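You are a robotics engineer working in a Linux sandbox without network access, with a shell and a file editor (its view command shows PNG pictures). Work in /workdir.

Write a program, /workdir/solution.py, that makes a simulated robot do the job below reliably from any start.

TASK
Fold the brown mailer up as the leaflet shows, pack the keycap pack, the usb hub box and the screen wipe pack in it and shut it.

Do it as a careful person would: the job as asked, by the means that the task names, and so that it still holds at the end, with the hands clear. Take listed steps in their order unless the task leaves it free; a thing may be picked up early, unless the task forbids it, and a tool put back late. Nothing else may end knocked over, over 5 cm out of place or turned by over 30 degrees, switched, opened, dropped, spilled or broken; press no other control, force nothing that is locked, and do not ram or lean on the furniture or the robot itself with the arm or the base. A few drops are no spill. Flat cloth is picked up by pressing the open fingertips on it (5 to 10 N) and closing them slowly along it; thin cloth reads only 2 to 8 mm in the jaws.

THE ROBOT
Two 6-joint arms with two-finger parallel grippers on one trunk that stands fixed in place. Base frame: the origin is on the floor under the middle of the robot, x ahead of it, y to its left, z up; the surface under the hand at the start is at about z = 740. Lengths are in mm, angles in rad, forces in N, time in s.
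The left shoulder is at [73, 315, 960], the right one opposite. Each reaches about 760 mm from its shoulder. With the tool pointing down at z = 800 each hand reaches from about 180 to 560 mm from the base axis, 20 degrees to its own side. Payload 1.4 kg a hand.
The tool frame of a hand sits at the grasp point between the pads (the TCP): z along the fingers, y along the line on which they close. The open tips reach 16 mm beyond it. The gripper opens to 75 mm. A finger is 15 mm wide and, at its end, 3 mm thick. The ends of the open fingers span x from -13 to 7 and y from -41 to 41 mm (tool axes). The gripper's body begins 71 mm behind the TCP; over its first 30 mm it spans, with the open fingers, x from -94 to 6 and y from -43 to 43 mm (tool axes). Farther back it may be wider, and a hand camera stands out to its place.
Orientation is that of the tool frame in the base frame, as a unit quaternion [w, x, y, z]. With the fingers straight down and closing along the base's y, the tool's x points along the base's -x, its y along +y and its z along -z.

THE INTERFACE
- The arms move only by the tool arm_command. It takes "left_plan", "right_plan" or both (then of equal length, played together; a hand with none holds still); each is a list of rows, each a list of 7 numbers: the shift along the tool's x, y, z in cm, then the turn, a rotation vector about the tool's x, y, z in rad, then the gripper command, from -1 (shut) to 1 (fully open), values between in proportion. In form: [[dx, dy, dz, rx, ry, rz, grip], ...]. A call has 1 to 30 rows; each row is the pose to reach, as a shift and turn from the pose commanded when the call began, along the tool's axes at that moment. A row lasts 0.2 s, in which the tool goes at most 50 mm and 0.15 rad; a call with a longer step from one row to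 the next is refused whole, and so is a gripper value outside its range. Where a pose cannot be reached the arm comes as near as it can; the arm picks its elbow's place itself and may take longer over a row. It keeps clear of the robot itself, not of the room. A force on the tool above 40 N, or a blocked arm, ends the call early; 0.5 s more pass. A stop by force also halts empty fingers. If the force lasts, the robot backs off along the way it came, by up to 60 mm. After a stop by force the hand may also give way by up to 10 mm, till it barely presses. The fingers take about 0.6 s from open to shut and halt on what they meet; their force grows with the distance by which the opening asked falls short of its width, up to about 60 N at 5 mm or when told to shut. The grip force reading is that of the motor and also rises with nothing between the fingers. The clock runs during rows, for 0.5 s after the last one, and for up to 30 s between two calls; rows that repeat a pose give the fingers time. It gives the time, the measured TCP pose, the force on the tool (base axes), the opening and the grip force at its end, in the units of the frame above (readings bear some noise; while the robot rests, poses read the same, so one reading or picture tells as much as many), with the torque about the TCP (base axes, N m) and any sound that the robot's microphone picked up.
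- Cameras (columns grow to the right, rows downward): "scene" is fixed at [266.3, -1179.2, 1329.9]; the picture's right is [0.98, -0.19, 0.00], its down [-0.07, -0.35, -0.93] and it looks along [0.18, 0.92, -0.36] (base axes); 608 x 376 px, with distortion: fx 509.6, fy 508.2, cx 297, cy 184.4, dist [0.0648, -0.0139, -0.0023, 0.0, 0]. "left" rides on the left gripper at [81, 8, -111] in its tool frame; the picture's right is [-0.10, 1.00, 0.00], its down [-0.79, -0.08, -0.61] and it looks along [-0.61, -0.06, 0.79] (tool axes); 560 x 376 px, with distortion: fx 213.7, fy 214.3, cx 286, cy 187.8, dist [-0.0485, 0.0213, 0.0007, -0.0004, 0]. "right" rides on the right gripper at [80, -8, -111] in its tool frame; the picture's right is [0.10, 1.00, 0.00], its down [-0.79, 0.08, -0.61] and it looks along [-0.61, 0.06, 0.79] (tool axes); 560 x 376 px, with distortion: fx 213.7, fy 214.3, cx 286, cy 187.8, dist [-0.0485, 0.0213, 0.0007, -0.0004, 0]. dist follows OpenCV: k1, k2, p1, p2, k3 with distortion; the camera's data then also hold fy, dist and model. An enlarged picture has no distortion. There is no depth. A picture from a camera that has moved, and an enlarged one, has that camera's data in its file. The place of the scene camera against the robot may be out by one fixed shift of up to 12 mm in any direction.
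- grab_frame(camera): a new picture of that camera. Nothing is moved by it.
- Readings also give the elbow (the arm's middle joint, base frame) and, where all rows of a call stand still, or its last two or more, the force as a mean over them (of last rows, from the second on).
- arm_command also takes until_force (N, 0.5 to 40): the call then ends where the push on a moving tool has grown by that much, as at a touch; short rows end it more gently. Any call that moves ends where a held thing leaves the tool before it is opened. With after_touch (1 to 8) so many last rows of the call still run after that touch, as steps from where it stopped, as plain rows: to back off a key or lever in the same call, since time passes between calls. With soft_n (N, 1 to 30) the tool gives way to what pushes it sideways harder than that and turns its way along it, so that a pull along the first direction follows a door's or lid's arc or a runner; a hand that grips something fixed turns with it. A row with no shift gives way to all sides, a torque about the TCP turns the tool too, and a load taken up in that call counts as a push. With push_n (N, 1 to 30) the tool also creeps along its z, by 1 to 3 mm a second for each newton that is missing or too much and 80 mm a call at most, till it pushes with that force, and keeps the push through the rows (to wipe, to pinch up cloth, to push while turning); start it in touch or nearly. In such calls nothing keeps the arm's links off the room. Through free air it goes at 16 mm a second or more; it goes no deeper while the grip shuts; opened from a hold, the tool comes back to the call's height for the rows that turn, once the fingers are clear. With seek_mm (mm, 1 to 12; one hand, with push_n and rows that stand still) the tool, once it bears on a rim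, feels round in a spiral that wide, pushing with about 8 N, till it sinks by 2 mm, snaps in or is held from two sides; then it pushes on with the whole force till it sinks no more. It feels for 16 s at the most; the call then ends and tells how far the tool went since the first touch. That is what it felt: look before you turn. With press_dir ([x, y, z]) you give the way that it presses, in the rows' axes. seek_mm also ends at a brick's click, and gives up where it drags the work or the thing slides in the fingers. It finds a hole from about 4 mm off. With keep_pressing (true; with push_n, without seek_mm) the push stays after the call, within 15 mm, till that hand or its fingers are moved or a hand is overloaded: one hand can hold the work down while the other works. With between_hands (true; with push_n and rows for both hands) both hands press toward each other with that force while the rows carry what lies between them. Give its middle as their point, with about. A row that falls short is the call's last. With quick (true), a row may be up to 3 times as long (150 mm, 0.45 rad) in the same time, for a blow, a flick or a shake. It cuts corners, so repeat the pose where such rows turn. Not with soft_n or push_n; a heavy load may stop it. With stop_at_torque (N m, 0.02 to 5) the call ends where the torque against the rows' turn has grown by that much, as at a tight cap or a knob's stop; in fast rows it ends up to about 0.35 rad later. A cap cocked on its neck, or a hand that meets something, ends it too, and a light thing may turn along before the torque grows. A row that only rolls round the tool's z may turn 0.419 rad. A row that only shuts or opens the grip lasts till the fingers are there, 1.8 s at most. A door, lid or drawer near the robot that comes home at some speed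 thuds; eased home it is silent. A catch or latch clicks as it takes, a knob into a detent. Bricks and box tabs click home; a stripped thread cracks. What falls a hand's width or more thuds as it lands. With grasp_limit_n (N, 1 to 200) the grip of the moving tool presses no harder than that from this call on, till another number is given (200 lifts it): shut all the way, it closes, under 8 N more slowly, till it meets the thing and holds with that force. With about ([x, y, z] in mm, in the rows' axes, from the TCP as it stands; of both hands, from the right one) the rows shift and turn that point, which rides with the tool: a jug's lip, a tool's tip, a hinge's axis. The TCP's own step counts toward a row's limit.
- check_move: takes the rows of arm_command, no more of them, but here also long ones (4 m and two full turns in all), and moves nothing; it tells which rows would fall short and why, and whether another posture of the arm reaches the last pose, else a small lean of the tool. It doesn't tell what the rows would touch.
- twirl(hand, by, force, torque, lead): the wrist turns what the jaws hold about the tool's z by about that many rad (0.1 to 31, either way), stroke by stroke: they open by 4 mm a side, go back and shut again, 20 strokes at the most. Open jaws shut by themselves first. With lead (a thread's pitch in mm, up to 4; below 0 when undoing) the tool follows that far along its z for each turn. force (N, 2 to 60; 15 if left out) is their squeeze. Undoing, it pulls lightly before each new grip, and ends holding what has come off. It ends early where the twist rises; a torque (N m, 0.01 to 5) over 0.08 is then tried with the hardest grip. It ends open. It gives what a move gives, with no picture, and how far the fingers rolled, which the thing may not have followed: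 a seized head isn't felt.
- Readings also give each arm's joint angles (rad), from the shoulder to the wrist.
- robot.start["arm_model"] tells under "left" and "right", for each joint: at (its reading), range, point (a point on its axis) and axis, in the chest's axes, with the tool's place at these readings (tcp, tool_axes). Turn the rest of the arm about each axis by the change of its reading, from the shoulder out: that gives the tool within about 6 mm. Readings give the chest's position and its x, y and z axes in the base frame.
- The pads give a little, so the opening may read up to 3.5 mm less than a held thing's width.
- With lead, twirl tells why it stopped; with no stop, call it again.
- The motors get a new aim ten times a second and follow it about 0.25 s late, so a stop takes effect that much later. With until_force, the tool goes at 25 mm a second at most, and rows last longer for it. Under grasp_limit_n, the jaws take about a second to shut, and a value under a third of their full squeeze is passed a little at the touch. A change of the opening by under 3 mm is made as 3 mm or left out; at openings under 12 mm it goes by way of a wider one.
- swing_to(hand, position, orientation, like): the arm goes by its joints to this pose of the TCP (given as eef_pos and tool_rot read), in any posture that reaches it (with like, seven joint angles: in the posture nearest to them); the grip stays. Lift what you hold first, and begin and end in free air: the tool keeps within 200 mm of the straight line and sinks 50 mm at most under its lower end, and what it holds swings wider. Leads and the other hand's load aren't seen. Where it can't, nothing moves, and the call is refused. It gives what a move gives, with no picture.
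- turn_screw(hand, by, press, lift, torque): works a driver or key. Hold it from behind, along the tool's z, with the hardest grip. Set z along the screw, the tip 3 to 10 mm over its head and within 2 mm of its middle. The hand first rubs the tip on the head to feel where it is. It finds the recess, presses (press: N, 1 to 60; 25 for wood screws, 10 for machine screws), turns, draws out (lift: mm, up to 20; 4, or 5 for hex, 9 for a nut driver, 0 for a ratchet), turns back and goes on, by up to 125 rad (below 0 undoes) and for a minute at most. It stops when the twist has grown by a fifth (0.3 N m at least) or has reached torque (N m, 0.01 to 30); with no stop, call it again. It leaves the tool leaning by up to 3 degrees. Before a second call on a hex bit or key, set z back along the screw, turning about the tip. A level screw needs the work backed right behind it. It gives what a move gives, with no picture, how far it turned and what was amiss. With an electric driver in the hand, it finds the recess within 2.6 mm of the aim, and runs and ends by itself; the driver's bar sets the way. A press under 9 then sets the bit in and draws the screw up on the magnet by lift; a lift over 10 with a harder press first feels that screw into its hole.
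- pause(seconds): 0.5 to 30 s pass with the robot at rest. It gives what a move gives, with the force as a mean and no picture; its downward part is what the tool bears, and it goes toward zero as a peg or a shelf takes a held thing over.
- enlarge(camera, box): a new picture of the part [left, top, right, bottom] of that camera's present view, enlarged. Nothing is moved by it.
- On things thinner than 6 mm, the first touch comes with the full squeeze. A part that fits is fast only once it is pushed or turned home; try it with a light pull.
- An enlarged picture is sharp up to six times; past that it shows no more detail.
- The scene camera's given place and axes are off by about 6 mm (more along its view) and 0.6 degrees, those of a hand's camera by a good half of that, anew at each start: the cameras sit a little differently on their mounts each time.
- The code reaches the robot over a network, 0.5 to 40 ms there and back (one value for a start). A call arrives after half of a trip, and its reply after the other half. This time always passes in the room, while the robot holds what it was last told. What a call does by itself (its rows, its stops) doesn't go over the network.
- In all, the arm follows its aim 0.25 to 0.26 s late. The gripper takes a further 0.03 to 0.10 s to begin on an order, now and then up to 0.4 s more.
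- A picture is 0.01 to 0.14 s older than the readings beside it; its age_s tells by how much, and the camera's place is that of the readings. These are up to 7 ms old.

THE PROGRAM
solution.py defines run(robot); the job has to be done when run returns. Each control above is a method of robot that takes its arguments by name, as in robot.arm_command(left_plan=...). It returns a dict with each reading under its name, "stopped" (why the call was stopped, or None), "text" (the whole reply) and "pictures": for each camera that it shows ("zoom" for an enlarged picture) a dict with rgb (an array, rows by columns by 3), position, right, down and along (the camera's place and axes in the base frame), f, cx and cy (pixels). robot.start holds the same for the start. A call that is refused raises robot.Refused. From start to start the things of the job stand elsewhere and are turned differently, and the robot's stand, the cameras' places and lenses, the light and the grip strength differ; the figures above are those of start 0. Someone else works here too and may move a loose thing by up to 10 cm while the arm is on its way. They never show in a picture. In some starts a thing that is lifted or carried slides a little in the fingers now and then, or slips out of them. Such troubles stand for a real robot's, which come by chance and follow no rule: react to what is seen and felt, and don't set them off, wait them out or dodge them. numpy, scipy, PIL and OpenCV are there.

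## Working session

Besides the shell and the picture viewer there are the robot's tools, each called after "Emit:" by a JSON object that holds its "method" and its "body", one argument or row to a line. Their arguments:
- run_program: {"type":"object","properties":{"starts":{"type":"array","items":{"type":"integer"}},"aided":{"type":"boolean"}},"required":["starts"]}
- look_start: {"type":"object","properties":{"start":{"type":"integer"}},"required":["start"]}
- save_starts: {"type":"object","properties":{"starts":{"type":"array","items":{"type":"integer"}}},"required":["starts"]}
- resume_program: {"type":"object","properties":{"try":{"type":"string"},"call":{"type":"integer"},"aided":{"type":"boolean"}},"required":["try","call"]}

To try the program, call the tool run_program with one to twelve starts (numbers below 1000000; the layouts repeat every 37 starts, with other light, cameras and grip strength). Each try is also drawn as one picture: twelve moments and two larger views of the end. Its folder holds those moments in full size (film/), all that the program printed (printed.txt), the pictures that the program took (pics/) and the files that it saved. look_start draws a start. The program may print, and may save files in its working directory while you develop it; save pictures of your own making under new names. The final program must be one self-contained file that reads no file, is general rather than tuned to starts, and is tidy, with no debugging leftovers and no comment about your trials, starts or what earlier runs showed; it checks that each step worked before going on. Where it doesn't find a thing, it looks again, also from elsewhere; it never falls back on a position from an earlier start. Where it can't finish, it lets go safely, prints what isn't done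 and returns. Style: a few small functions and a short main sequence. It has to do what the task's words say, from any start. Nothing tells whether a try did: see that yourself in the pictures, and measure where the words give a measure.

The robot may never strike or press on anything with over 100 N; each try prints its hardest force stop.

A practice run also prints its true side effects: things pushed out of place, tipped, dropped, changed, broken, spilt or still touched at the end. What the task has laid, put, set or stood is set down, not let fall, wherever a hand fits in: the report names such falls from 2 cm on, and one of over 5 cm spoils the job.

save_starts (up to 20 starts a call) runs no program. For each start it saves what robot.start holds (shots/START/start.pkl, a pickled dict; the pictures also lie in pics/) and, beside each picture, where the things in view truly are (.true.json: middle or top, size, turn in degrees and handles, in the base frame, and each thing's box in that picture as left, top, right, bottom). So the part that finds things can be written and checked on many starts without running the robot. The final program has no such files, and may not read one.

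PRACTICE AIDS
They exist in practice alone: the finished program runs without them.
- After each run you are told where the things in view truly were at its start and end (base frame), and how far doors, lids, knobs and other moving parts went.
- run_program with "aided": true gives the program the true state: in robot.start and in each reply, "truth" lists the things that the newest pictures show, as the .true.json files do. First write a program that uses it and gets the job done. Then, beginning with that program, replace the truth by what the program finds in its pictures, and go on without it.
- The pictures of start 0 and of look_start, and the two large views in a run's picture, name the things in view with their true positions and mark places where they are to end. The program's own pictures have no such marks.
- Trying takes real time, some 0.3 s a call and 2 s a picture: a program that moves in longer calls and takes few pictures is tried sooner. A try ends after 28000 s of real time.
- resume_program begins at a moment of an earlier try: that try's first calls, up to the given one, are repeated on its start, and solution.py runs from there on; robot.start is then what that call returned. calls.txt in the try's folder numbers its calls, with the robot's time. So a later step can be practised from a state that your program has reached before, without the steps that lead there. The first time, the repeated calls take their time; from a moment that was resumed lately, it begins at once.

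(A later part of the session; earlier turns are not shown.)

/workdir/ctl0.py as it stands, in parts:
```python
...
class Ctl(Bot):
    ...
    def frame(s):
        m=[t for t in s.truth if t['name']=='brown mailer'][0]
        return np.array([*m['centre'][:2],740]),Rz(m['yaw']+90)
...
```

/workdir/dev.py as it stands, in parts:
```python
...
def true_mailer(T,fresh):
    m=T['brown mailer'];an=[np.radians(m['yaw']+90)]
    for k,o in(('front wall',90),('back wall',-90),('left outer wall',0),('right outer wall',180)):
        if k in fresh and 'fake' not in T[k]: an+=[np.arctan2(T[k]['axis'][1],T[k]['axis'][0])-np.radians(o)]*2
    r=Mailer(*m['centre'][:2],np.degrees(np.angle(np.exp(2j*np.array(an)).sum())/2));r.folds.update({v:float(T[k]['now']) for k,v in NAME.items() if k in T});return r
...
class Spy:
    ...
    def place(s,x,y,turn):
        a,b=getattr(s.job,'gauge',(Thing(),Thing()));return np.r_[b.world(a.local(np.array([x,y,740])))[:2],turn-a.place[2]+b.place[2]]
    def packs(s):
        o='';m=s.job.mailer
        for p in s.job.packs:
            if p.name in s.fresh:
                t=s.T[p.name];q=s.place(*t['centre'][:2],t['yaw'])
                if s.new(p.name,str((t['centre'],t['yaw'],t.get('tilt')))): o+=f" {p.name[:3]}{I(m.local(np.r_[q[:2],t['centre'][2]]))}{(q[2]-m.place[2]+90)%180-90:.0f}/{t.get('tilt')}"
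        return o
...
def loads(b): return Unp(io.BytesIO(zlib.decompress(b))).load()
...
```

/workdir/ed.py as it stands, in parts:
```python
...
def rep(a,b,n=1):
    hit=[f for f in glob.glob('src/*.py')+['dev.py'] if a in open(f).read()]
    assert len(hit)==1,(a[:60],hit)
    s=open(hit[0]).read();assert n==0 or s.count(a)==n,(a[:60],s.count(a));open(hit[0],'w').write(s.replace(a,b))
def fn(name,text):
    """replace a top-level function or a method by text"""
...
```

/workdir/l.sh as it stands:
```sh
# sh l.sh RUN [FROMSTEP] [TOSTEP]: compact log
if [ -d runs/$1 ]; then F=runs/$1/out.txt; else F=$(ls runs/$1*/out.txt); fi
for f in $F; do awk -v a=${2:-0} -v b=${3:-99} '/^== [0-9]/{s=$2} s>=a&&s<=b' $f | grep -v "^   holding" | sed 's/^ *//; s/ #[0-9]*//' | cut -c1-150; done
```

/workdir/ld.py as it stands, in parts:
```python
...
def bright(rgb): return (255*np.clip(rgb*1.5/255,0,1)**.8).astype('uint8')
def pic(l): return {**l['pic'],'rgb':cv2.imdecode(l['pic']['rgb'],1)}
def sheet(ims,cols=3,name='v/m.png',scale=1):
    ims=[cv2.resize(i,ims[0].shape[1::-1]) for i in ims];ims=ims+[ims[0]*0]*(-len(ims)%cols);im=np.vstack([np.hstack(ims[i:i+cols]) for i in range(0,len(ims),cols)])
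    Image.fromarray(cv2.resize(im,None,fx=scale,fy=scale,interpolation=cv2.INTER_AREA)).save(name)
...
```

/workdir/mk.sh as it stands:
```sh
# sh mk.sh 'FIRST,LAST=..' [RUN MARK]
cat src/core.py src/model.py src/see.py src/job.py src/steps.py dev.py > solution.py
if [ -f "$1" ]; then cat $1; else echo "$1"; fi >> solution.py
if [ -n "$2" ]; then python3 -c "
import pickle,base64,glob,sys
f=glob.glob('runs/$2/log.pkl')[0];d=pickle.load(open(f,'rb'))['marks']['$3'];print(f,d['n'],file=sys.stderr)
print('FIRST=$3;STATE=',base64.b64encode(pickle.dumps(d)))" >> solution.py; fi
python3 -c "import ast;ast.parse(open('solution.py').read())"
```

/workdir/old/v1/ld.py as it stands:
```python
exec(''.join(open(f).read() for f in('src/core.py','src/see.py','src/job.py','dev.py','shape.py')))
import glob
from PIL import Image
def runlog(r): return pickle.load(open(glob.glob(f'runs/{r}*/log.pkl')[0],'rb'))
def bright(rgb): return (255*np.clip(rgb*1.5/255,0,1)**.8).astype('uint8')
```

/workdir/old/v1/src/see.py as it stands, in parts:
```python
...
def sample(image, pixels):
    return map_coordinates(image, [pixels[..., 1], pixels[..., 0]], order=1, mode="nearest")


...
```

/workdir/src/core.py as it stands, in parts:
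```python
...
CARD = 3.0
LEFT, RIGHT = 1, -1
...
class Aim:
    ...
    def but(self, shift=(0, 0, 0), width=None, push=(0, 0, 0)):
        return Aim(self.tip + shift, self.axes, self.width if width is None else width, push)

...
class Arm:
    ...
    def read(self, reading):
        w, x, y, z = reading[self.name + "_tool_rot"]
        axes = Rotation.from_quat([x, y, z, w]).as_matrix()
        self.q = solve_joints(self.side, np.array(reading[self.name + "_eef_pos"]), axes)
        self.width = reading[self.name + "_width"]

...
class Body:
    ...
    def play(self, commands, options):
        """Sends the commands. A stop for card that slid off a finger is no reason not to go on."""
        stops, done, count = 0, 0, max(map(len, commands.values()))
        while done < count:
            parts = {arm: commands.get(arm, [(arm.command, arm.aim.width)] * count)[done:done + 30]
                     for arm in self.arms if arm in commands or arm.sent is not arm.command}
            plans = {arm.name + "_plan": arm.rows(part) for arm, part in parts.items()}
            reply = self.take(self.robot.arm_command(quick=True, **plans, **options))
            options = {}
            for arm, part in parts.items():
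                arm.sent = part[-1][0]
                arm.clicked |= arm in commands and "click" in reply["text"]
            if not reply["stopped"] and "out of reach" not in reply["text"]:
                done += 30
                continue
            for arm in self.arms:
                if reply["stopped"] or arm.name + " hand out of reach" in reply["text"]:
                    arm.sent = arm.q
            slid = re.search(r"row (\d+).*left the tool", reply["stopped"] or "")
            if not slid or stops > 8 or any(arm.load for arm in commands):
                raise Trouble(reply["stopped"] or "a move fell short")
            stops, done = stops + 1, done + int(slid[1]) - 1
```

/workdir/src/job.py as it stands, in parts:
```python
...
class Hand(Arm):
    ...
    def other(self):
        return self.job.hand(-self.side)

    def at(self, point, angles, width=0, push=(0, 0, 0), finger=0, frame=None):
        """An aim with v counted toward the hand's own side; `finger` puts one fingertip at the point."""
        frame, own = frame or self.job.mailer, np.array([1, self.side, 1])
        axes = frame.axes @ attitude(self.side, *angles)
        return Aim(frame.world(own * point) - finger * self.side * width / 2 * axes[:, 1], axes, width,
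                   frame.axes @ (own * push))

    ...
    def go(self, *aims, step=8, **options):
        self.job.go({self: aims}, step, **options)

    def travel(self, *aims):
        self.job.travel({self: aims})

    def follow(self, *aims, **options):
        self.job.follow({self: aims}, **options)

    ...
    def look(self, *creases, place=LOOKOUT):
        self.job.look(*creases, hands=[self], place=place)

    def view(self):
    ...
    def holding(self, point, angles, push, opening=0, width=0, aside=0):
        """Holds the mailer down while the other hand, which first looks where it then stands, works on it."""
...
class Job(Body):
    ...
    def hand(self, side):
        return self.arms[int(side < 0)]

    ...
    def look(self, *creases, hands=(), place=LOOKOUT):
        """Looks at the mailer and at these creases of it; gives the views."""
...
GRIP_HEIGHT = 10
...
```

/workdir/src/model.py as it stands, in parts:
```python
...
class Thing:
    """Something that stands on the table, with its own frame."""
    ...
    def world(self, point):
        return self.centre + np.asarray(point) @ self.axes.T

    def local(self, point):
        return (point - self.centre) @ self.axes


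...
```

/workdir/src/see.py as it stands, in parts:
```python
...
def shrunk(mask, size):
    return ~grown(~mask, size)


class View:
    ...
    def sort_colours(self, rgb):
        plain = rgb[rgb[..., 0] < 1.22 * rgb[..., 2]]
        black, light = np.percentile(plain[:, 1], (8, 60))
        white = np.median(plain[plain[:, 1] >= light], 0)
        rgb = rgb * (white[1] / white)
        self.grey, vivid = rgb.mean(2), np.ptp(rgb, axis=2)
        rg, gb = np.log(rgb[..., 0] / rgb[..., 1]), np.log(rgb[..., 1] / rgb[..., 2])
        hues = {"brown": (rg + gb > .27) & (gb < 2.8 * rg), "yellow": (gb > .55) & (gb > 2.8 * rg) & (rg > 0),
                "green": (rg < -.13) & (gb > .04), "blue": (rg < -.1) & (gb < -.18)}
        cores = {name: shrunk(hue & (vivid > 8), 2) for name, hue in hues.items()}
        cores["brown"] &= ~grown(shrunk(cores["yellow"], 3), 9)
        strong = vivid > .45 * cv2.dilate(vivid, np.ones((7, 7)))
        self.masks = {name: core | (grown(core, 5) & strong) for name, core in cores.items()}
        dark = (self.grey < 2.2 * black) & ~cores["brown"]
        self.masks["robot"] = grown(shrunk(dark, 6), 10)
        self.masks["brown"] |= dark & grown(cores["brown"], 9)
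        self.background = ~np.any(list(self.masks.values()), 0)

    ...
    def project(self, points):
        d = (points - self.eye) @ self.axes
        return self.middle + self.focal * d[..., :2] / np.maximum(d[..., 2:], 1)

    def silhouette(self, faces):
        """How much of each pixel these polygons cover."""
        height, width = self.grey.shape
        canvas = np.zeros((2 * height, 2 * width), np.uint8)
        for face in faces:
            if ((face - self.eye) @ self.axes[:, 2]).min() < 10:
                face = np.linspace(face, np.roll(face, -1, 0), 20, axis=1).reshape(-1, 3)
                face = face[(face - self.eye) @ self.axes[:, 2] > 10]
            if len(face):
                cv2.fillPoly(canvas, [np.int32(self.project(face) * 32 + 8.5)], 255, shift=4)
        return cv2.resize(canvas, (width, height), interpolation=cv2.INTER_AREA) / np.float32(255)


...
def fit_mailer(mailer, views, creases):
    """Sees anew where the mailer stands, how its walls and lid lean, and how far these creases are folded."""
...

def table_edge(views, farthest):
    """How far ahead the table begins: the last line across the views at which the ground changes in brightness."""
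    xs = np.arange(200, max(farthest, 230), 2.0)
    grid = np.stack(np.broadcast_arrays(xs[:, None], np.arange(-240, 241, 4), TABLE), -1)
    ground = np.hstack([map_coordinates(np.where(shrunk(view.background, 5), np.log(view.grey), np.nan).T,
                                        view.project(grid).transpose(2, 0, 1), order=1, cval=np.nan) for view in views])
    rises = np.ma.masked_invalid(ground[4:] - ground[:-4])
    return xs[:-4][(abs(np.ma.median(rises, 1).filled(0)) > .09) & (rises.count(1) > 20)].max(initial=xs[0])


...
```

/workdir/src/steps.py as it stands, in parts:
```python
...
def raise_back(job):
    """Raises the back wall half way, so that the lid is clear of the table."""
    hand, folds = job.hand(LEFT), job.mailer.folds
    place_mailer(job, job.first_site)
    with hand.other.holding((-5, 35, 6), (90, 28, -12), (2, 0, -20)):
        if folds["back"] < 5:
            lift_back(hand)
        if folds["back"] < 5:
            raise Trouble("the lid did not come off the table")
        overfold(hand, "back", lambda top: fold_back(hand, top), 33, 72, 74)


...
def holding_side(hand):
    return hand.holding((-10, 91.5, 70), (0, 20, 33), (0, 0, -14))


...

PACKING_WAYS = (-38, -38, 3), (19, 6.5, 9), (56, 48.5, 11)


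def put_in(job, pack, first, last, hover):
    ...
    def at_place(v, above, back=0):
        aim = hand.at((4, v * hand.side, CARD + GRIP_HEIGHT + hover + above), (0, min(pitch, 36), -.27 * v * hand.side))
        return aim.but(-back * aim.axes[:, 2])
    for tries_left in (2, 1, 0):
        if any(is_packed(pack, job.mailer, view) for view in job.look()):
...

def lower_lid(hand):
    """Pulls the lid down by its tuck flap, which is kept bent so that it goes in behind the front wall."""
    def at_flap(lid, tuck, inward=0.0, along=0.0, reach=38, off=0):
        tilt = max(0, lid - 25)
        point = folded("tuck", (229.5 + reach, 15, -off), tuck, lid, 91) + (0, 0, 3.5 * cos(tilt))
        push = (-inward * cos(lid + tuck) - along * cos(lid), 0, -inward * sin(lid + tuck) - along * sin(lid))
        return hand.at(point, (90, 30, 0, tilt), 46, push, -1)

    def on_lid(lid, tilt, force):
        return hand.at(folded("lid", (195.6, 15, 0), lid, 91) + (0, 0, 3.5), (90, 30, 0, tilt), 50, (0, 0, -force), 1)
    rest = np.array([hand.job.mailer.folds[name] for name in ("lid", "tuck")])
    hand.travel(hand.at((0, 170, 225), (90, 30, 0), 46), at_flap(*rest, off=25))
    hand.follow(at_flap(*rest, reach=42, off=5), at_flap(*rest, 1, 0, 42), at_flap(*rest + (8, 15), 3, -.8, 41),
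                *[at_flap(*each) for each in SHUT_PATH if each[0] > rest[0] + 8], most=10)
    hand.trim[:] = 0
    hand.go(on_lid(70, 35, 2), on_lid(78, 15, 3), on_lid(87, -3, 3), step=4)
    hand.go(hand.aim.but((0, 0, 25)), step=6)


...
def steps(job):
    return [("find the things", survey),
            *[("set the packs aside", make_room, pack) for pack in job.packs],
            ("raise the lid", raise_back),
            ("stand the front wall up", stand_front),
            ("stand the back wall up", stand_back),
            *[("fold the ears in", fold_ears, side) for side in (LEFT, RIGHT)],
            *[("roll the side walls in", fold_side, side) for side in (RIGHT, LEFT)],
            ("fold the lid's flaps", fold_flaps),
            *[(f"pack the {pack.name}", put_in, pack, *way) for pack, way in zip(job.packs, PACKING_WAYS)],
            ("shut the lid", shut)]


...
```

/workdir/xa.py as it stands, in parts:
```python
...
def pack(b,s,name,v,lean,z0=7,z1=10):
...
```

```bash
cd /workdir && sh l.sh 100_start23 4 4 | head -60; grep -h "sites" runs/100*/out.txt runs/099*/out.txt
```

```text
== 4 raise the lid call 94 t=121
look 0 [257 33 -2] a=0.99 err[0.1 0.3 0.1]
slide L[28 111 13]e[-2 1 -1]w0 R[30 -111 13]e[0 -1 -1]w0
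slide L[65 112 6]e[-2 0 0]w0f9 R[63 -113 4]e[-11 -5 -2]w0f10 M[32 0 0]
slide L[74 108 48]e[7 -4 2]w0 R[74 -104 49]e[0 4 3]w0
look 0 [290 33 -2] a=0.99 err[ 1.5 0.2 -0.1]
! 114 right hand out of reach, approached as far as the arm can: row 2 (row 2: the arm would meet the robot's body; short by 7.0 mm and 0.017 rad)
== RETRY Trouble('a move fell short') ['raise_back:1043', '__enter__:141', 'holding:714']
! 116 right hand out of reach, approached as far as the arm can: row 1 (row 1: the arm would meet the robot's body; short by 95.0 mm and 0.314 rad)
let_go L[-36 148 200]e[-1 -1 0]w0 R[-12 -37 2]e[-7 -2 -4]w0f20
let_go L[-35 148 200]e[0 0 0]w0 R[-25 -77 113]e[-14 -39 -57]w20 M[-27 -35 1]
let_go R[-26 -79 113]e[-15 -40 -57]w20
look 0 [263 -1 -1] a=0.99 err[ 0.4 1.6 -0.1]
look 0 [262 -1 -1] a=0.99 err[-0.6 1.6 0. ]
slide L[28 112 11]e[-2 2 -3]w0 R[29 -109 14]e[-1 1 0]w0 M[1 -2 0]
slide L[61 149 6]e[-1 -1 0]w0 R[63 -76 5]e[-3 -6 -1]w0f10 M[30 30 1]
slide L[68 145 50]e[6 -5 4]w0 R[69 -69 46]e[2 1 0]w0
look 0 [292 30 0] a=0.98 err[0.5 0.6 0.1]
! 145 right hand out of reach, approached as far as the arm can: row 2 (row 2: the arm would meet the robot's body; short by 16.0 mm and 0.052 rad)
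== RETRY Trouble('a move fell short') ['raise_back:1043', '__enter__:141', 'holding:714']
! 147 right hand out of reach, approached as far as the arm can: row 1 (row 1: the arm would meet the robot's body; short by 98.0 mm and 0.314 rad)
let_go L[-34 152 200]e[-1 -1 0]w0 R[-12 -36 2]e[-7 -1 -4]w0f18
let_go L[-34 152 200]e[0 0 0]w0 R[-24 -67 117]e[-13 -29 -53]w20 M[-25 -29 0]
let_go R[-25 -69 117]e[-14 -31 -53]w20
look 0 [266 2 0] a=0.99 err[-0.3 0.6 -0.3]
look 0 [265 3 0] a=0.99 err[-1. 0.9 -0.3]
slide L[28 112 13]e[-2 2 -1]w0 R[29 -110 14]e[-1 0 0]w0 M[1 -1 0]
slide L[60 144 6]e[0 -1 0]w0 R[59 -80 5]e[-2 -5 -1]w0 M[28 27 0]
slide L[65 141 51]e[5 -4 5]w0 R[64 -76 47]e[3 -1 1]w0
look 0 [294 30 0] a=0.99 err[ 0.5 0.7 -0.2]
look l [294 31 0] a=0.98 err[ 0.6 1.4 -0.3]
pry L[197 91 29]e[0 0 -2]w64 R[-11 -38 2]e[-6 -3 -4]w0 M[-1 -1 0]
pry L[192 91 6]e[-2 2 0]w67f11 R[-11 -38 2]e[-6 -2 -4]w0
pry L[186 89 7]e[-1 2 1]w67 R[-11 -38 2]e[-6 -3 -4]w0
pry L[183 88 7]e[-3 1 1]w67
pry L[131 88 106]e[-4 1 -4]w68 B=39 lw=9 Lid=13
wait
pry L[186 93 73]e[0 -1 -1]w67 R[-11 -38 2]e[-6 -2 -4]w0 B=15 lw=1 Lid=0
look l [294 33 0] a=0.97 err[ 0.5 3.7 -0.3] B=15(15)
push_back L[209 95 68]e[-1 0 -1]w69 R[-11 -40 2]e[-6 -2 -4]w0 M[-1 -4 0]
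push_back L[67 96 136]e[1 1 4]w69 B=68 lw=6 Lid=10
fold_back L[70 95 135]e[4 0 2]w69 lw=5 Lid=9
wait L[70 94 135]e[4 0 2]w69
fold_back L[191 99 100]e[1 -1 0]w69 B=34 lw=1 Lid=1
look l [293 32 0] a=0.96 err[-0.3 2.5 -0.1] B=35(34) Lid=-2(1)
 sites [314 130 0] [390 0 0] edge 200.0
 sites [360 130 18] [390 0 0] edge 218.0
 sites [360 0 0] [390 0 0] edge 236.0
 sites [292 33 0] [390 0 0] edge 200.0
 sites [360 79 20] [390 0 0] edge 200.0
 sites [360 0 20] [390 0 0] edge 298.0
 sites [318 26 14] [390 0 0] edge 200.0
 sites [335 0 20] [390 0 0] edge 200.0
 sites [360 16 20] [390 0 0] edge 200.0
 sites [337 116 0] [390 0 0] edge 230.0
 sites [280 21 0] [390 0 0] edge 200.0
 sites [329 22 0] [390 0 0] edge 200.0
 sites [319 26 14] [390 0 0] edge 200.0
 sites [360 93 16] [390 0 0] edge 290.0
 sites [324 51 8] [390 0 0] edge 200.0
 sites [334 0 20] [390 0 0] edge 200.0
```

```bash
cd /workdir && cat ld.py | head -40; cat xa.py | head -40; cat ed.py; cat dry.py | head -80
```

```text
for _f in('src/core.py','src/model.py','src/see.py','src/job.py','src/steps.py','dev.py','shape.py'): exec(compile(open(_f).read(),_f,'exec'))
import glob
from PIL import Image
def runlog(r): return pickle.load(open((glob.glob(f'runs/{r}/log.pkl')+glob.glob(f'runs/{r}*/log.pkl'))[0],'rb'))
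def bright(rgb): return (255*np.clip(rgb*1.5/255,0,1)**.8).astype('uint8')
def pic(l): return {**l['pic'],'rgb':cv2.imdecode(l['pic']['rgb'],1)}
def sheet(ims,cols=3,name='v/m.png',scale=1):
    ims=[cv2.resize(i,ims[0].shape[1::-1]) for i in ims];ims=ims+[ims[0]*0]*(-len(ims)%cols);im=np.vstack([np.hstack(ims[i:i+cols]) for i in range(0,len(ims),cols)])
    Image.fromarray(cv2.resize(im,None,fx=scale,fy=scale,interpolation=cv2.INTER_AREA)).save(name)
def getview(l):
    b=loads(l['state']);h=b.hand(1 if l['cam']=='left' else -1);b.robot=types.SimpleNamespace(grab_frame=lambda camera:{'pictures':{camera:pic(l)}});return h.view(),b,h
def resid(v,faces,colour='brown'):
    f=Fit([v],colour,None,[0],[1]);s=v.silhouette(faces);seen=f.seen[0];k=f.known[0]
    im=np.stack([seen,.5*(seen+s),s],2)*.6+.4*((seen+s)>0)[...,None]*abs(seen-s)[...,None]*np.stack([seen,0*s,s],2)
    im=np.where(k[...,None]>0,im,.2+.1*s[...,None]);return np.uint8(im*255)
def now(n,s=0): return S.T[{0:'',1:'left ',-1:'right '}[s]+n]['now']
def cam(s): return 'left' if s>0 else 'right'
def park(b,s): b.go(s,b.at(s,(-40,190,110),(70,25,0),b.arms[s].aim.width),step=30)
def hold(b,s):
    a=b.at(s,(-56.5,55,45),(90,35,0),0)
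    b.go(s,a.but((0,0,45),30),step=30);b.go(s,a.but(width=30),a,a,a,a.but(push=(0,0,-18)),step=10)
def unhold(b,s):
    a=b.arms[s].aim;b.go(s,a.but(),a.but(width=30),a.but(width=30),a.but((0,0,45),30),step=10);park(b,s)
def ear(b,s,sg,top=143,e0=-30):
    an=(11,50,41) if sg>0 else (90,50,0);n='back ear' if sg>0 else 'front ear'
    def E(e,T=1.5,d=42,z=38,off=5): return b.at(s,(sg*(57.5-d*sin(e)+off*cos(e)),90+d*cos(e)+off*sin(e),z),an,0,(-sg*T*cos(e),-T*sin(e),0))
    b.go(s,*[E(e,0,75,50) for e in np.linspace(50,e0,3)],step=30)
    b.go(s,E(e0,0),*[E(e) for e in np.linspace(e0+15,top,10)],step=8);S.st(n);b.wait(10)
    b.go(s,*[E(e,.5) for e in(125,105,85)],E(60,0),E(50,0,75,50),step=10);S.st('rel');b.mailer.folds[n,s]=85
def nudge(b,s):
    an=(90,55,0);b.go(s,b.at(s,(20,165,130),an),b.at(s,(112,165,125),an),step=30)
    b.go(s,b.at(s,(112,120,125),an),b.at(s,(48,120,130),an),b.at(s,(75,120,130),an),b.at(s,(75,165,130),an),step=12);S.st('nudge')
def wall(b,s):
    at=b.at;z=4.5
    def L(A,R=0,T=0,r=63.4,up=0): return at(s,(-5,160+r*cos(A),z+up+r*sin(A)),(0,30,8+A/3),50,(0,-R*cos(A)-T*sin(A),T*cos(A)-R*sin(A)),1)
    b.go(s,L(0,r=74,up=25),step=30)
    b.go(s,L(0,r=71),L(0,0,-2,71),step=6);S.st('down');z+=(b.arms[s].tip()-b.arms[s].aim.tip)[2]
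    b.go(s,L(0,0,-1,71),L(0,2,-1),L(0,4,-1),L(0,4,-1),L(0,4,0),step=6);S.st('in')
    b.go(s,L(8,4,1),L(20,4,1),L(35,4,1.5),L(50,4,1.8),L(60,4,1.8),step=4);S.st('lifted',cam(s));b.wait(3)
    b.go(s,L(45,2,1),L(35,0,0),L(30,0,0,78),step=5);S.st('rest',cam(s)+'!')
    o,t=now('outer wall',s),now('wall top',s)+now('inner wall',s)
    if 'DRY' in globals(): o,t=2,20
    ov=min(18,folded(('inner',1),(0,224.5,0),0,t,o)[2]-5)
    def H(A,R=1,T=1,out=0):
        mu=max(90-27,A+t);e=folded(('inner',1),(-5,224.5,0),0,t,A)+[0,out,0]
        return at(s,e-ov*np.array([0,cos(mu),sin(mu)])+[0,3,0],(0,35,38),0,(0,-R*cos(A)-T*sin(A),T*cos(A)-R*sin(A)))
    b.go(s,H(o+10,0,0,22),H(o,0,0,15),step=15);b.go(s,H(o,0,0),H(o,1,0),step=5);S.st('hook')
    for A in(15,30,45): b.go(s,H(A),step=6);S.st(f'H{A}')
    def P(v,z,roll,w,f,fv=0,fz=0,pitch=40,u=5): return at(s,(u,v,z),(0,pitch,roll),w,(0,fv,fz),f)
    for v,z,r,w,fv,fz in((120,92,30,75,-1,0),(80,100,20,75,-1,-.5),(55,90,18,75,-1,-1.5),(42,68,15,75,0,-2),(46,45,8,54,1,-1.5),(50,25,3,48,1,0),(58,13,0,40,0,0)):
        b.go(s,P(v,z,r,w,-1,fv,fz,u=np.interp(z,[25,88],[12,5])),step=6);S.st(f'P{v}')
    def Q(z,w,f=0): return at(s,(16,89.8-max(0,w-10)/4,z),(0,44,0),w).but(push=(0,0,-f),up=63)
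    b.go(s,P(70,13,0,27,-1,u=12),P(80,14,0,16,-1,u=12),Q(22,16),step=4);S.st('squeeze')
    for w in(11,10.2,9.5):
        t=b.go(s,*[Q(22,w)]*4,*[Q(15,w,f) for f in(0,3,6,9,12,15,18,18)],Q(16,w,8),Q(22,w),*[Q(22,16)]*2,step=3);S.st('press')
import glob
def rep(a,b,n=1):
    hit=[f for f in glob.glob('src/*.py')+['dev.py'] if a in open(f).read()]
    assert len(hit)==1,(a[:60],hit)
    s=open(hit[0]).read();assert n==0 or s.count(a)==n,(a[:60],s.count(a));open(hit[0],'w').write(s.replace(a,b))
def fn(name,text):
    """replace a top-level function or a method by text"""
    import ast
    hit=[]
    for f in glob.glob('src/*.py'):
        t=ast.parse(open(f).read())
        for n in t.body:
            for m,full in [(n,getattr(n,'name',''))]+([(m,n.name+'.'+getattr(m,'name','')) for m in n.body] if isinstance(n,ast.ClassDef) else []):
                if full==name: hit.append((f,min([m.lineno]+[d.lineno for d in m.decorator_list]),m.end_lineno))
    assert len(hit)==1,(name,hit)
    f,a,b=hit[0];L=open(f).read().split('\n');L[a-1:b]=text.strip('\n').split('\n') if text else [];open(f,'w').write('\n'.join(L))
# python3 dry.py 'starts' FIRST LAST : kinematic dry run with collision margins
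import sys,inspect as insp
exec(open('ld.py').read())
import json,os
def truth(s):
    T={}
    for c in['scene','left','right']:
        for t in json.load(open(f'shots/{s}/pics/000_{c}.true.json'))['things']: T[t['name']]=t
    return T
TR=[];rows={1:[],-1:[]};adv=Arm.advance
def advance(s,aim):
    r=adv(s,aim);rows[s.side].append((s.wanted,aim));p,R=chain(s.side,r[0])[:2];TR.append(min([p[0]+R[0]@CAMERA-20*abs(R[0,1])-168 if (p+R@CAMERA)[2]<915 else 99]+[(p+R@c)[0]-168 for c in product((6,-94),(-45,45),(-71,-120)) if (p+R@c)[2]<915]));return r
Arm.advance=advance
eas=Arm.eased;EASE=[]
def eased(s,aim):
    r=eas(s,aim);EASE.append(np.degrees(np.linalg.norm(rotvec(r.axes@aim.axes.T))));return r
Arm.eased=eased
def panel_gap(Z,m):
    R,t=m.frames();best=(99,'','')
    for k,X in Z.items():
        if k=='finger' and not FAST: X=X[np.tile(_F[:,2]<-12,2)]
        for i,(n,pn) in enumerate(PANELS.items()):
            L=(X[:,:3]-t[i])@R[i];O=np.float32(pn[3]);near=(abs(L[:,2])<X[:,3]+8)&(L[:,:2]>O.min(0)-45).all(1)&(L[:,:2]<O.max(0)+45).all(1)
            for l,r in zip(L[near],X[near,3]):
                g=np.hypot(max(0,-cv2.pointPolygonTest(O,(l[0],l[1]),True)),l[2])-r-1.5
                if g<best[0]: best=(round(g),k,n)
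    return best
class Fake:
    Refused=KeyError
    def reading(s):
        r=dict(text='click'*any(f.f_code.co_name=='press' for f,_ in traceback.walk_stack(sys._getframe())),stopped=None)
        for a in b.arms:
            p,R=chain(a.side,a.wanted)[:2];q=Rotation.from_matrix(R).as_quat();w=a.aim.width
            if w==0 and any(f.f_code.co_name=='holding' for f,_ in traceback.walk_stack(sys._getframe())): w=2
            if w==0 and (a.load or any(f.f_code.co_name=='take' for f,_ in traceback.walk_stack(sys._getframe()))): w=CUR.size[1]
            r.update({a.name+'_eef_pos':p,a.name+'_tool_rot':[q[3],*q[:3]],a.name+'_width':w})
        return r
    def arm_command(s,**k):
        global FAST
        n=max(map(len,rows.values()));W={};fs=[];f=sys._getframe(1)
        while f: fs.append((f.f_code.co_name,f.f_lineno));f=f.f_back
        FAST='travel' in dict(fs)
        def bad(k,v,*x):
            if k not in W or v<W[k][0]: W[k]=(round(float(v),2),*x)
        for i in sorted(set(range(0,n,max(1,n//8)))|{n-1}) if ON else []:
            Z={}
            for a in b.arms:
                sd=a.side;q,aim=rows[sd][i] if rows[sd] else (a.wanted,a.aim);Z[sd]=spheres(sd,solve_joints(sd,aim.tip-TIP*aim.axes[:,2],aim.axes),aim.width)
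                if not rows[sd]: continue
                if joint_room(q)<.03: bad('room%d'%sd,joint_room(q),q.round(2).tolist(),i)
                for nm,X in Z[sd].items():
                    z=(X[:,2]-X[:,3]).min()-740
                    if nm!='finger' and z<20: bad('table',z,sd,nm)
                    g=(np.hypot(np.clip(X[:,0]-130,0,None),np.clip(abs(X[:,2]-870)-22,0,None))-X[:,3]).min()
                    if nm!='upper' and g<15: bad('platform',g,sd,nm)
                if len(sys.argv)>4: continue
                g=panel_gap(Z[sd],b.mailer)
                if g[0]<4 and (FAST or g[1]!='finger'): bad('panel',*g,sd,i)
            g=gap(Z[1],Z[-1])
            if g[0]<20: bad('arms',*g,i)
        if ON and TR and min(TR)<8: bad('trunk',min(TR))
        if ON and EASE and max(EASE)>1: bad('ease',-max(EASE),I(EASE))
        TR.clear();EASE.clear()
        ln=[f'{a}:{l}' for a,l in fs if a not in('go','play','travel','follow','<module>','<lambda>')][:3]
        if W and str(ln) not in SEEN: SEEN.add(str(ln));print(' ',*ln,n,W)
        rows[1].clear();rows[-1].clear();return s.reading()
    def pause(s,**k): return s.reading()
    def grab_frame(s,**k): return s.start
Hand.view=Hand.calibrate=lambda h:None
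def look(job,*c,hands=(),place=LOOKOUT):
    job.travel({h:[h.at(*place,frame=Thing(*np.clip(job.mailer.place,(290,-40,-8),(420,130,12))))] for h in hands or job.arms})
    for k in c:
        if k[0]=='outer': job.mailer.folds[k]=20
    if 'tuck' in c: job.mailer.folds['lid']=-13;job.mailer.folds['tuck']=60
    return [0]
def is_packed(p,m,v): p.k=getattr(p,'k',0)+1;return p.k>1
Job.look=look
def locate(th,views):
    if not th.place.any(): t=T.get(th.name) or T['brown mailer'];th.put(*t['centre'][:2],t['yaw']+90*(th.name=='mailer'))
    return True
```

```bash
cd /workdir && cat > t25.py <<'E'
exec(open('ld.py').read())
def far_edge(pack, mailer, view, side):
    vs=np.arange(0,90.)
    grid = mailer.world(np.stack(np.broadcast_arrays(np.arange(-45, 46, 3), side*vs[:, None], CARD+pack.size[2]), -1))
    seen = map_coordinates(np.float32(view.masks[pack.colour]).T, view.project(grid).transpose(2, 0, 1), order=1).sum(1)
    return vs[seen>seen.max()/2].max(initial=0)
ims=[];E=[]
for f in sorted(glob.glob('runs/09[6-9]*/log.pkl')+glob.glob('runs/100*/log.pkl')):
    d=pickle.load(open(f,'rb'))
    if '15' not in d['marks'] or '14' not in d['marks']: continue
    n=d['marks']['15']['n'];o=f[5:-8]
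    for l in d['log']:
        if n<l['n']<=n+5 and l['cam'] in('left','right'):
            try:
                b=loads(l['state']);h=b.hand(1 if l['cam']=='left' else -1);b.robot=types.SimpleNamespace(grab_frame=lambda camera:{'pictures':{camera:pic(l)}});b.wait=lambda s:0
                v=h.view();m=b.mailer;p=b.packs[0 if h.side>0 else 2]
            except Exception as e: print(e);continue
            e1=far_edge(p,m,v,-h.side);fit_mailer(m,[v],());e2=far_edge(p,m,v,-h.side)
            t=true_mailer(l['T'],l['fresh']);tv=abs(t.local(np.array(l['T'][p.name]['centre']))[1])+p.size[1]/2
            o+=f" {p.name[:3]} true {tv:.1f} {p.name in l['fresh']} e {e1-tv:.1f} {e2-tv:.1f}";E.append((h.side,e1-tv,e2-tv))
            if 'start21' in f or 'start23' in f: ims.append(bright(pic(l)['rgb']))
    print(o)
E=np.array(E)
for s in(1,-1): print(s,E[E[:,0]==s].mean(0),E[E[:,0]==s].std(0))
sheet(ims[-4:],2)
E
python3 t25.py
```

```text
099_start10 scr true 75.3 True e -1.3 -2.3 key true 72.5 True e 5.5 5.5
099_start11 scr true 73.6 True e -1.6 -0.6 key true 69.7 True e 5.3 5.3
099_start12 scr true 77.3 True e -1.3 -1.3 key true 70.6 True e 5.4 5.4
099_start16 scr true 73.0 True e -1.0 -1.0 key true 71.5 True e 9.5 9.5
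099_start7 scr true 73.6 True e -1.6 -1.6 key true 69.4 True e 3.6 3.6
099_start8 scr true 76.1 True e 0.9 0.9 key true 76.4 True e 4.6 4.6
100_start18 scr true 70.7 True e -0.7 1.3 key true 76.0 True e 6.0 7.0
100_start19 scr true 73.1 True e -1.1 -0.1 key true 71.4 True e 5.6 7.6
100_start21 scr true 71.3 True e -0.3 -0.3 key true 80.5 True e 5.5 5.5
100_start23 scr true 71.1 True e -0.1 0.9 key true 80.5 True e 4.5 5.5
100_start24 scr true 72.1 True e 0.9 1.9 key true 75.5 True e 6.5 7.5
100_start29 scr true 71.8 True e 0.2 0.2 key true 74.8 True e 0.2 0.2
100_start5 scr true 73.1 True e -1.1 -0.1 key true 72.5 True e 4.5 5.5
100_start9 scr true 70.2 True e -0.2 -0.2 key true 78.4 True e 5.6 6.6
1 [ 1.  -0.6 -0.1] [0.  0.8 1.1]
-1 [-1.   5.2  5.7] [0.  1.9 2.1]
```

View /workdir/v/m.png

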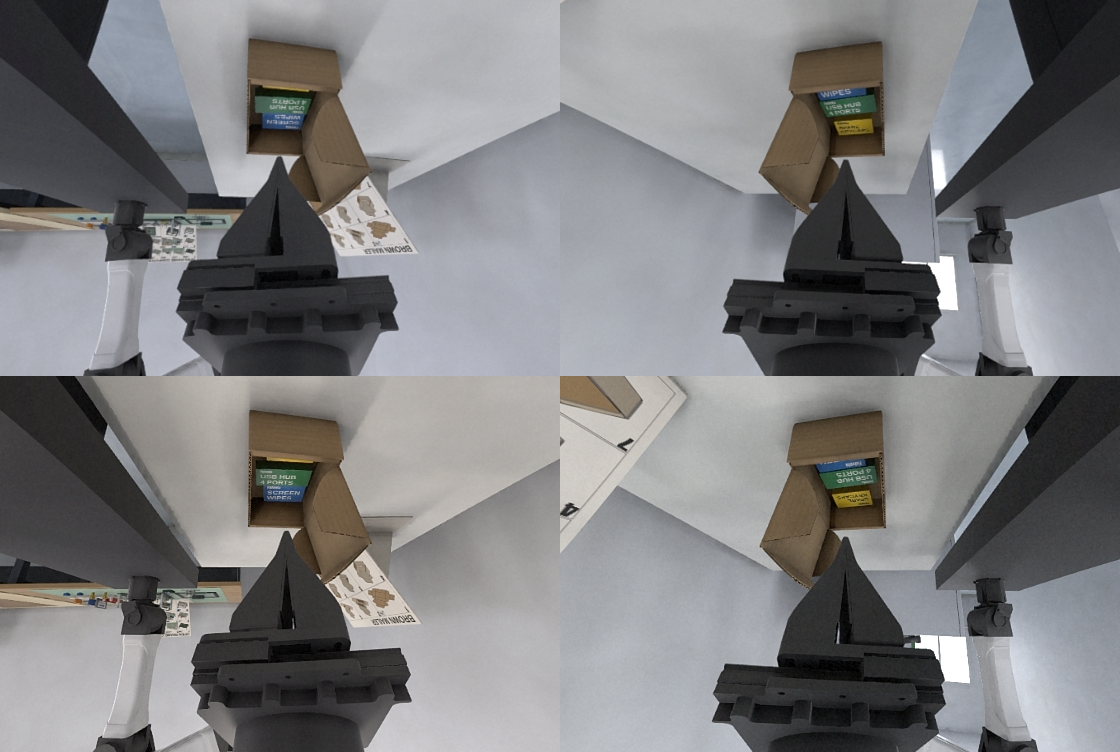

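```bash
cd /workdir && python3 - <<'E'
s=open('t25.py').read()
s=s.replace("""    return vs[seen>seen.max()/2].max(initial=0)""","""    e0=vs[seen>seen.max()/2].max(initial=0)
    seen = map_coordinates((view.masks[pack.colour]*view.grey).T, view.project(grid).transpose(2, 0, 1), order=1).sum(1)
    e1=vs[seen>seen.max()*.5].max(initial=0)
    e2=vs[seen>seen.max()*.6].max(initial=0)
    m=view.masks[pack.colour]&~view.masks['brown']
    seen = map_coordinates(np.float32(m).T, view.project(grid).transpose(2, 0, 1), order=1).sum(1)
    e3=vs[seen>seen.max()*.5].max(initial=0)
    return np.array([e0,e1,e2,e3])""")
s=s.replace("""e {e1-tv:.1f} {e2-tv:.1f}";E.append((h.side,e1-tv,e2-tv))""","""e {e1-tv}";E.append((h.side,*(e1-tv)))""").replace("fit_mailer(m,[v],());","")
open('t25.py','w').write(s)
E
python3 t25.py
```

```text
099_start10 scr true 75.3 True e [-1.3 -6.3 -7.3 -4.3] key true 72.5 True e [ 5.5  0.5 -1.5  1.5]
099_start11 scr true 73.6 True e [-1.6 -5.6 -6.6 -3.6] key true 69.7 True e [ 5.3 -0.7 -1.7  2.3]
099_start12 scr true 77.3 True e [-1.3 -5.3 -6.3 -3.3] key true 70.6 True e [ 5.4 -0.6 -1.6  1.4]
099_start16 scr true 73.0 True e [-1. -5. -6. -2.] key true 71.5 True e [9.5 1.5 0.5 5.5]
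099_start7 scr true 73.6 True e [-1.6 -4.6 -6.6 -5.6] key true 69.4 True e [ 3.6 -0.4 -1.4 -0.4]
099_start8 scr true 76.1 True e [ 0.9 -3.1 -5.1 -2.1] key true 76.4 True e [ 4.6 -0.4 -1.4  0.6]
100_start18 scr true 70.7 True e [-0.7 -5.7 -6.7 -3.7] key true 76.0 True e [ 6. -1. -2.  2.]
100_start19 scr true 73.1 True e [-1.1 -6.1 -8.1 -3.1] key true 71.4 True e [ 5.6 -0.4 -2.4  2.6]
100_start21 scr true 71.3 True e [-0.3 -5.3 -6.3 -2.3] key true 80.5 True e [ 5.5  0.5 -1.5  1.5]
100_start23 scr true 71.1 True e [-0.1 -4.1 -6.1 -4.1] key true 80.5 True e [ 4.5 -1.5 -3.5 -0.5]
100_start24 scr true 72.1 True e [ 0.9 -2.1 -4.1 -2.1] key true 75.5 True e [ 6.5  0.5 -0.5  3.5]
100_start29 scr true 71.8 True e [ 0.2 -3.8 -4.8 -1.8] key true 74.8 True e [ 0.2 -1.8 -2.8 -1.8]
100_start5 scr true 73.1 True e [-1.1 -5.1 -6.1 -4.1] key true 72.5 True e [ 4.5 -1.5 -2.5  0.5]
100_start9 scr true 70.2 True e [-0.2 -5.2 -7.2 -2.2] key true 78.4 True e [ 5.6 -0.4 -1.4  2.6]
1 [ 1.  -0.6 -4.8 -6.2 -3.1] [0.  0.8 1.1 1.  1.1]
-1 [-1.   5.2 -0.4 -1.7  1.5] [0.  1.9 0.9 0.9 1.8]
```

```bash
cd /workdir && python3 - <<'E'
s=open('t25.py').read()
s=s.replace("e2=vs[seen>seen.max()*.6].max(initial=0)","e2=vs[seen>np.median(seen[40:66])*.5].max(initial=0);e0=vs[seen>seen.max()*.35].max(initial=0)")
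open('t25.py','w').write(s)
E
python3 t25.py | tail -8
```

```text
100_start21 scr true 71.3 True e [-3.3 -5.3 -4.3 -2.3] key true 80.5 True e [2.5 0.5 0.5 1.5]
100_start23 scr true 71.1 True e [-2.1 -4.1 -3.1 -4.1] key true 80.5 True e [ 0.5 -1.5 -0.5 -0.5]
100_start24 scr true 72.1 True e [-0.1 -2.1 -1.1 -2.1] key true 75.5 True e [3.5 0.5 1.5 3.5]
100_start29 scr true 71.8 True e [-1.8 -3.8 -2.8 -1.8] key true 74.8 True e [-0.8 -1.8 -0.8 -1.8]
100_start5 scr true 73.1 True e [-4.1 -5.1 -5.1 -4.1] key true 72.5 True e [ 1.5 -1.5 -0.5  0.5]
100_start9 scr true 70.2 True e [-2.2 -5.2 -3.2 -2.2] key true 78.4 True e [ 2.6 -0.4  0.6  2.6]
1 [ 1.  -2.6 -4.8 -3.6 -3.1] [0.  1.3 1.1 1.3 1.1]
-1 [-1.   1.7 -0.4  0.3  1.5] [0.  1.3 0.9 0.8 1.8]
```

```bash
cd /workdir && cat > e.py <<'E'
from ed import *
rep("self.grey, vivid = rgb.mean(2), np.ptp(rgb, axis=2)","self.grey, self.vivid = rgb.mean(2), np.ptp(rgb, axis=2)")
rep("shrunk(hue & (vivid > 8), 2)","shrunk(hue & (self.vivid > 8), 2)")
rep("strong = vivid > .45 * cv2.dilate(vivid, np.ones((7, 7)))","strong = self.vivid > .45 * cv2.dilate(self.vivid, np.ones((7, 7)))")
s=open('t25.py').read()
s=s.replace("*view.grey","*view.vivid")
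open('t25.py','w').write(s)
E
python3 e.py; python3 t25.py | tail -16
```

```text
099_start10 scr true 75.3 True e [-2.3 -4.3 -3.3 -4.3] key true 72.5 True e [2.5 0.5 1.5 1.5]
099_start11 scr true 73.6 True e [-2.6 -5.6 -3.6 -3.6] key true 69.7 True e [ 1.3 -0.7  1.3  2.3]
099_start12 scr true 77.3 True e [-2.3 -4.3 -3.3 -3.3] key true 70.6 True e [2.4 0.4 0.4 1.4]
099_start16 scr true 73.0 True e [-1. -3. -2. -2.] key true 71.5 True e [5.5 2.5 2.5 5.5]
099_start7 scr true 73.6 True e [-3.6 -5.6 -3.6 -5.6] key true 69.4 True e [ 1.6 -0.4 -0.4 -0.4]
099_start8 scr true 76.1 True e [-1.1 -3.1 -1.1 -2.1] key true 76.4 True e [ 0.6 -1.4 -0.4  0.6]
100_start18 scr true 70.7 True e [-1.7 -3.7 -2.7 -3.7] key true 76.0 True e [ 3. -0.  1.  2.]
100_start19 scr true 73.1 True e [-2.1 -4.1 -3.1 -3.1] key true 71.4 True e [ 2.6 -0.4  1.6  2.6]
100_start21 scr true 71.3 True e [-1.3 -3.3 -2.3 -2.3] key true 80.5 True e [ 2.5 -0.5  0.5  1.5]
100_start23 scr true 71.1 True e [-2.1 -4.1 -2.1 -4.1] key true 80.5 True e [ 1.5 -1.5 -0.5 -0.5]
100_start24 scr true 72.1 True e [-0.1 -2.1 -1.1 -2.1] key true 75.5 True e [3.5 0.5 2.5 3.5]
100_start29 scr true 71.8 True e [-1.8 -3.8 -1.8 -1.8] key true 74.8 True e [-0.8 -1.8 -1.8 -1.8]
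100_start5 scr true 73.1 True e [-2.1 -4.1 -3.1 -4.1] key true 72.5 True e [ 1.5 -0.5 -0.5  0.5]
100_start9 scr true 70.2 True e [-2.2 -4.2 -2.2 -2.2] key true 78.4 True e [2.6 0.6 0.6 2.6]
1 [ 1.  -1.9 -3.9 -2.5 -3.1] [0.  0.8 0.9 0.8 1.1]
-1 [-1.   2.2 -0.2  0.6  1.5] [0.  1.4 1.  1.2 1.8]
```

```bash
cd /workdir && cat > e.py <<'E'
from ed import *
rep('''                if reply["stopped"] or arm.name + " hand out of reach" in reply["text"]:
''','''                if reply["stopped"] or (arm.name + " hand out of reach" in reply["text"] and not arm.aim.push.any()):
''')
rep("hand.other.holding((-5, 35, 6), (90, 28, -12)","hand.other.holding((max(-5, 303 - job.mailer.place[0]), 35, 6), (90, 28, -12)")
rep('''    def silhouette(self, faces):''','''    def sample(self, image, frame, us, vs, z, outside=0.0):
        """The image on a level grid in the frame of a thing."""
        grid = frame.world(np.stack(np.broadcast_arrays(us[:, None], vs, z), -1))
        return map_coordinates(image.T, self.project(grid).transpose(2, 0, 1), order=1, cval=outside)

    def silhouette(self, faces):''')
fn('table_edge','''
def far_edge(pack, mailer, view, side):
    """How far to this side the pack reaches in the box, in a view from the other side."""
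    vs, colour = np.arange(90), view.masks[pack.colour] * view.vivid
    seen = view.sample(colour, mailer, np.arange(-45, 46, 3), side * vs, CARD + pack.size[2]).sum(0)
    return vs[seen > .42 * seen.max()].max(initial=0)


def table_edge(views, farthest):
    """How far ahead the table begins: the last line across the views at which the ground changes in brightness."""
    xs, ys = np.arange(200, max(farthest, 230), 2.0), np.arange(-240, 241, 4)
    ground = np.hstack([view.sample(np.where(shrunk(view.background, 5), np.log(view.grey), np.nan), Thing(), xs, ys, 0, np.nan)
                        for view in views])
    rises = np.ma.masked_invalid(ground[4:] - ground[:-4])
    return xs[:-4][(abs(np.ma.median(rises, 1).filled(0)) > .09) & (rises.count(1) > 20)].max(initial=xs[0])
''')
rep('''PACKING_WAYS = (-38, -38, 3), (19, 6.5, 9), (56, 48.5, 11)
''','''PACKING_WAYS = (-38, -38, 3), (19, 6.5, 9), (56, 47.5, 11)
BETWEEN_WINGS = 74  # how far to the side a pack may reach without lying under a wing of the lid


def in_box(hand, v, z, back=0, pitch=33):
    """An aim `v` to the left of the box's middle, drawn `back` along the fingers; the wrist leans clear of wall and lid."""
    aim = hand.at((4, v * hand.side, z), (0, pitch, -.27 * v * hand.side))
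    return aim.but(-back * aim.axes[:, 2])
''')
rep('''        aim = hand.at((4, v * hand.side, CARD + GRIP_HEIGHT + hover + above), (0, min(pitch, 36), -.27 * v * hand.side))
        return aim.but(-back * aim.axes[:, 2])
''','''        return in_box(hand, v, CARD + GRIP_HEIGHT + hover + above, back, min(pitch, 36))
''')
rep('''def lower_lid(hand):''','''def draw_in(hand, pack, edge):
    """Draws a pack whose edge lies too near the side wall toward the middle, under the shut fingers."""
    start, end = hand.side * (np.array([edge, BETWEEN_WINGS - 6]) - pack.size[1] / 2 - 5)
    top = CARD + pack.size[2] + 3
    with holding_side(hand.other):
        hand.travel(hand.at((-60, 100, 140), (0, 33, 0)), in_box(hand, start, top + 22, 85))
        hand.follow(in_box(hand, start, top + 12, 20), in_box(hand, start, top + 8), most=8)
        hand.go(*[in_box(hand, start, top).but(push=(0, 0, -force)) for force in (0, 3, 5, 5)],
                *[in_box(hand, v, top).but(push=(0, -2.5 * hand.side, -5)) for v in (start, end, end)], step=3)
        hand.go(in_box(hand, end, top), in_box(hand, end, top + 12, 10), in_box(hand, end, top + 12, 110))


def close_up(job):
    """Makes sure that the outer packs leave room for the lid's wings."""
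    for slack in (0, 1, 2, 3):
        edges = {(job.hand(side), pack): far_edge(pack, job.mailer, view, side)
                 for pack, view, side in zip(job.packs[::2], job.look(), (RIGHT, LEFT))}
        if max(edges.values()) <= BETWEEN_WINGS + slack:
            return
        draw_in(*max(edges, key=edges.get), max(edges.values()))


def lower_lid(hand):''')
rep('''            ("shut the lid", shut)]''','''            ("close the packs up", close_up),
            ("shut the lid", shut)]''')
E
python3 e.py && sh mk.sh 'LAST=16' 100_start21 15
```

```text
runs/100_start21/log.pkl 555
```

Emit:
{"method": "resume_program", "body": {
  "try": "100_start21",
  "call": 555,
  "aided": true
}}

```text
start 21: the program ran to its end; ended at 1093 s after 56 calls; force stops 0; side effects: none; picture: runs/101_start21/film.png
truly, at the start (base frame, mm): brown mailer middle [394.0, -56.0, 741.0], turned -103.0 degrees; keycap pack middle [418.0, 252.0, 749.0], turned -151.0 degrees; brown mailer inside top [398.0, -57.0, 743.0], turned -103.0 degrees; usb hub box middle [517.0, 360.0, 749.0], turned -142.0 degrees; screen wipe pack middle [378.0, -433.0, 748.0], turned 152.0 degrees; brown mailer left inner wall middle [436.0, 133.0, 741.0], turned to 0.0 degrees (shut 90.0, open 0.0); brown mailer left front ear middle [334.0, 75.0, 741.0], turned to -0.0 degrees (shut 90.0, open 0.0); brown mailer left wall top middle [429.0, 100.0, 741.0], turned to 0.0 degrees (shut 90.0, open 0.0); brown mailer left outer wall middle [421.0, 66.0, 741.0], turned to -0.0 degrees (shut 90.0, open 0.0); brown mailer right front ear middle [284.0, -149.0, 741.0], turned to -0.0 degrees (shut 90.0, open 0.0); brown mailer front wall middle [308.0, -37.0, 741.0],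 turned to 0.0 degrees (shut 90.0, open 0.0); brown mailer right outer wall middle [366.0, -178.0, 741.0], turned to -0.0 degrees (shut 90.0, open 0.0); brown mailer right wall top middle [359.0, -212.0, 741.0], turned to 0.0 degrees (shut 90.0, open 0.0); brown mailer right inner wall middle [351.0, -245.0, 741.0], turned to 0.0 degrees (shut 90.0, open 0.0); brown mailer right back ear middle [453.0, -187.0, 741.0], turned to 0.0 degrees (shut 90.0, open 0.0); brown mailer left back ear middle [504.0, 37.0, 741.0], turned to 0.0 degrees (shut 90.0, open 0.0)
truly, at the end (base frame, mm): brown mailer middle [395.0, -2.0, 741.0], turned -88.0 degrees; brown mailer right wall top middle [398.0, -92.0, 805.0], turned to 89.7 degrees (shut 90.0, open 0.0); brown mailer left wall top middle [393.0, 88.0, 805.0], turned to 89.2 degrees (shut 90.0, open 0.0); brown mailer right outer wall middle [398.0, -96.0, 773.0], turned to 89.6 degrees (shut 90.0, open 0.0); brown mailer left outer wall middle [393.0, 91.0, 773.0], turned to 89.6 degrees (shut 90.0, open 0.0); brown mailer right inner wall middle [398.0, -89.0, 774.0], turned to 89.6 degrees (shut 90.0, open 0.0); brown mailer left inner wall middle [393.0, 84.0, 774.0], turned to 90.1 degrees (shut 90.0, open 0.0); brown mailer lid middle [396.0, -2.0, 802.0], turned to 91.5 degrees (shut 90.0, open 0.0); brown mailer front wall middle [338.0, -4.0, 773.0], turned to 89.4 degrees (shut 90.0, open 0.0); leaflet middle [718.0, -408.0, 873.0], turned -93.0 degrees
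truly, parts that move: brown mailer left inner wall turns from 90 (shut) to 0 (open) degrees: 0 at the start, 0 to 106.2 on the way, 90.1 at the end; brown mailer left front ear turns from 90 (shut) to 0 (open) degrees: -0 at the start, -10.8 to 143.8 on the way, 89.5 at the end; brown mailer left wall top turns from 90 (shut) to 0 (open) degrees: 0 at the start, 0 to 89.8 on the way, 89.2 at the end; brown mailer left outer wall turns from 90 (shut) to 0 (open) degrees: -0 at the start, -0.1 to 90.4 on the way, 89.6 at the end; brown mailer right front ear turns from 90 (shut) to 0 (open) degrees: -0 at the start, -10.8 to 143.3 on the way, 89.5 at the end; brown mailer front wall turns from 90 (shut) to 0 (open) degrees: 0 at the start, 0 to 140.1 on the way, 89.4 at the end; brown mailer right outer wall turns from 90 (shut) to 0 (open) degrees: -0 at the start, -0.1 to 90.4 on the way, 89.6 at the end; brown mailer right wall top turns from 90 (shut) to 0 (open) degrees: 0 at the start, -0.3 to 90.5 on the way, 89.7 at the end
```

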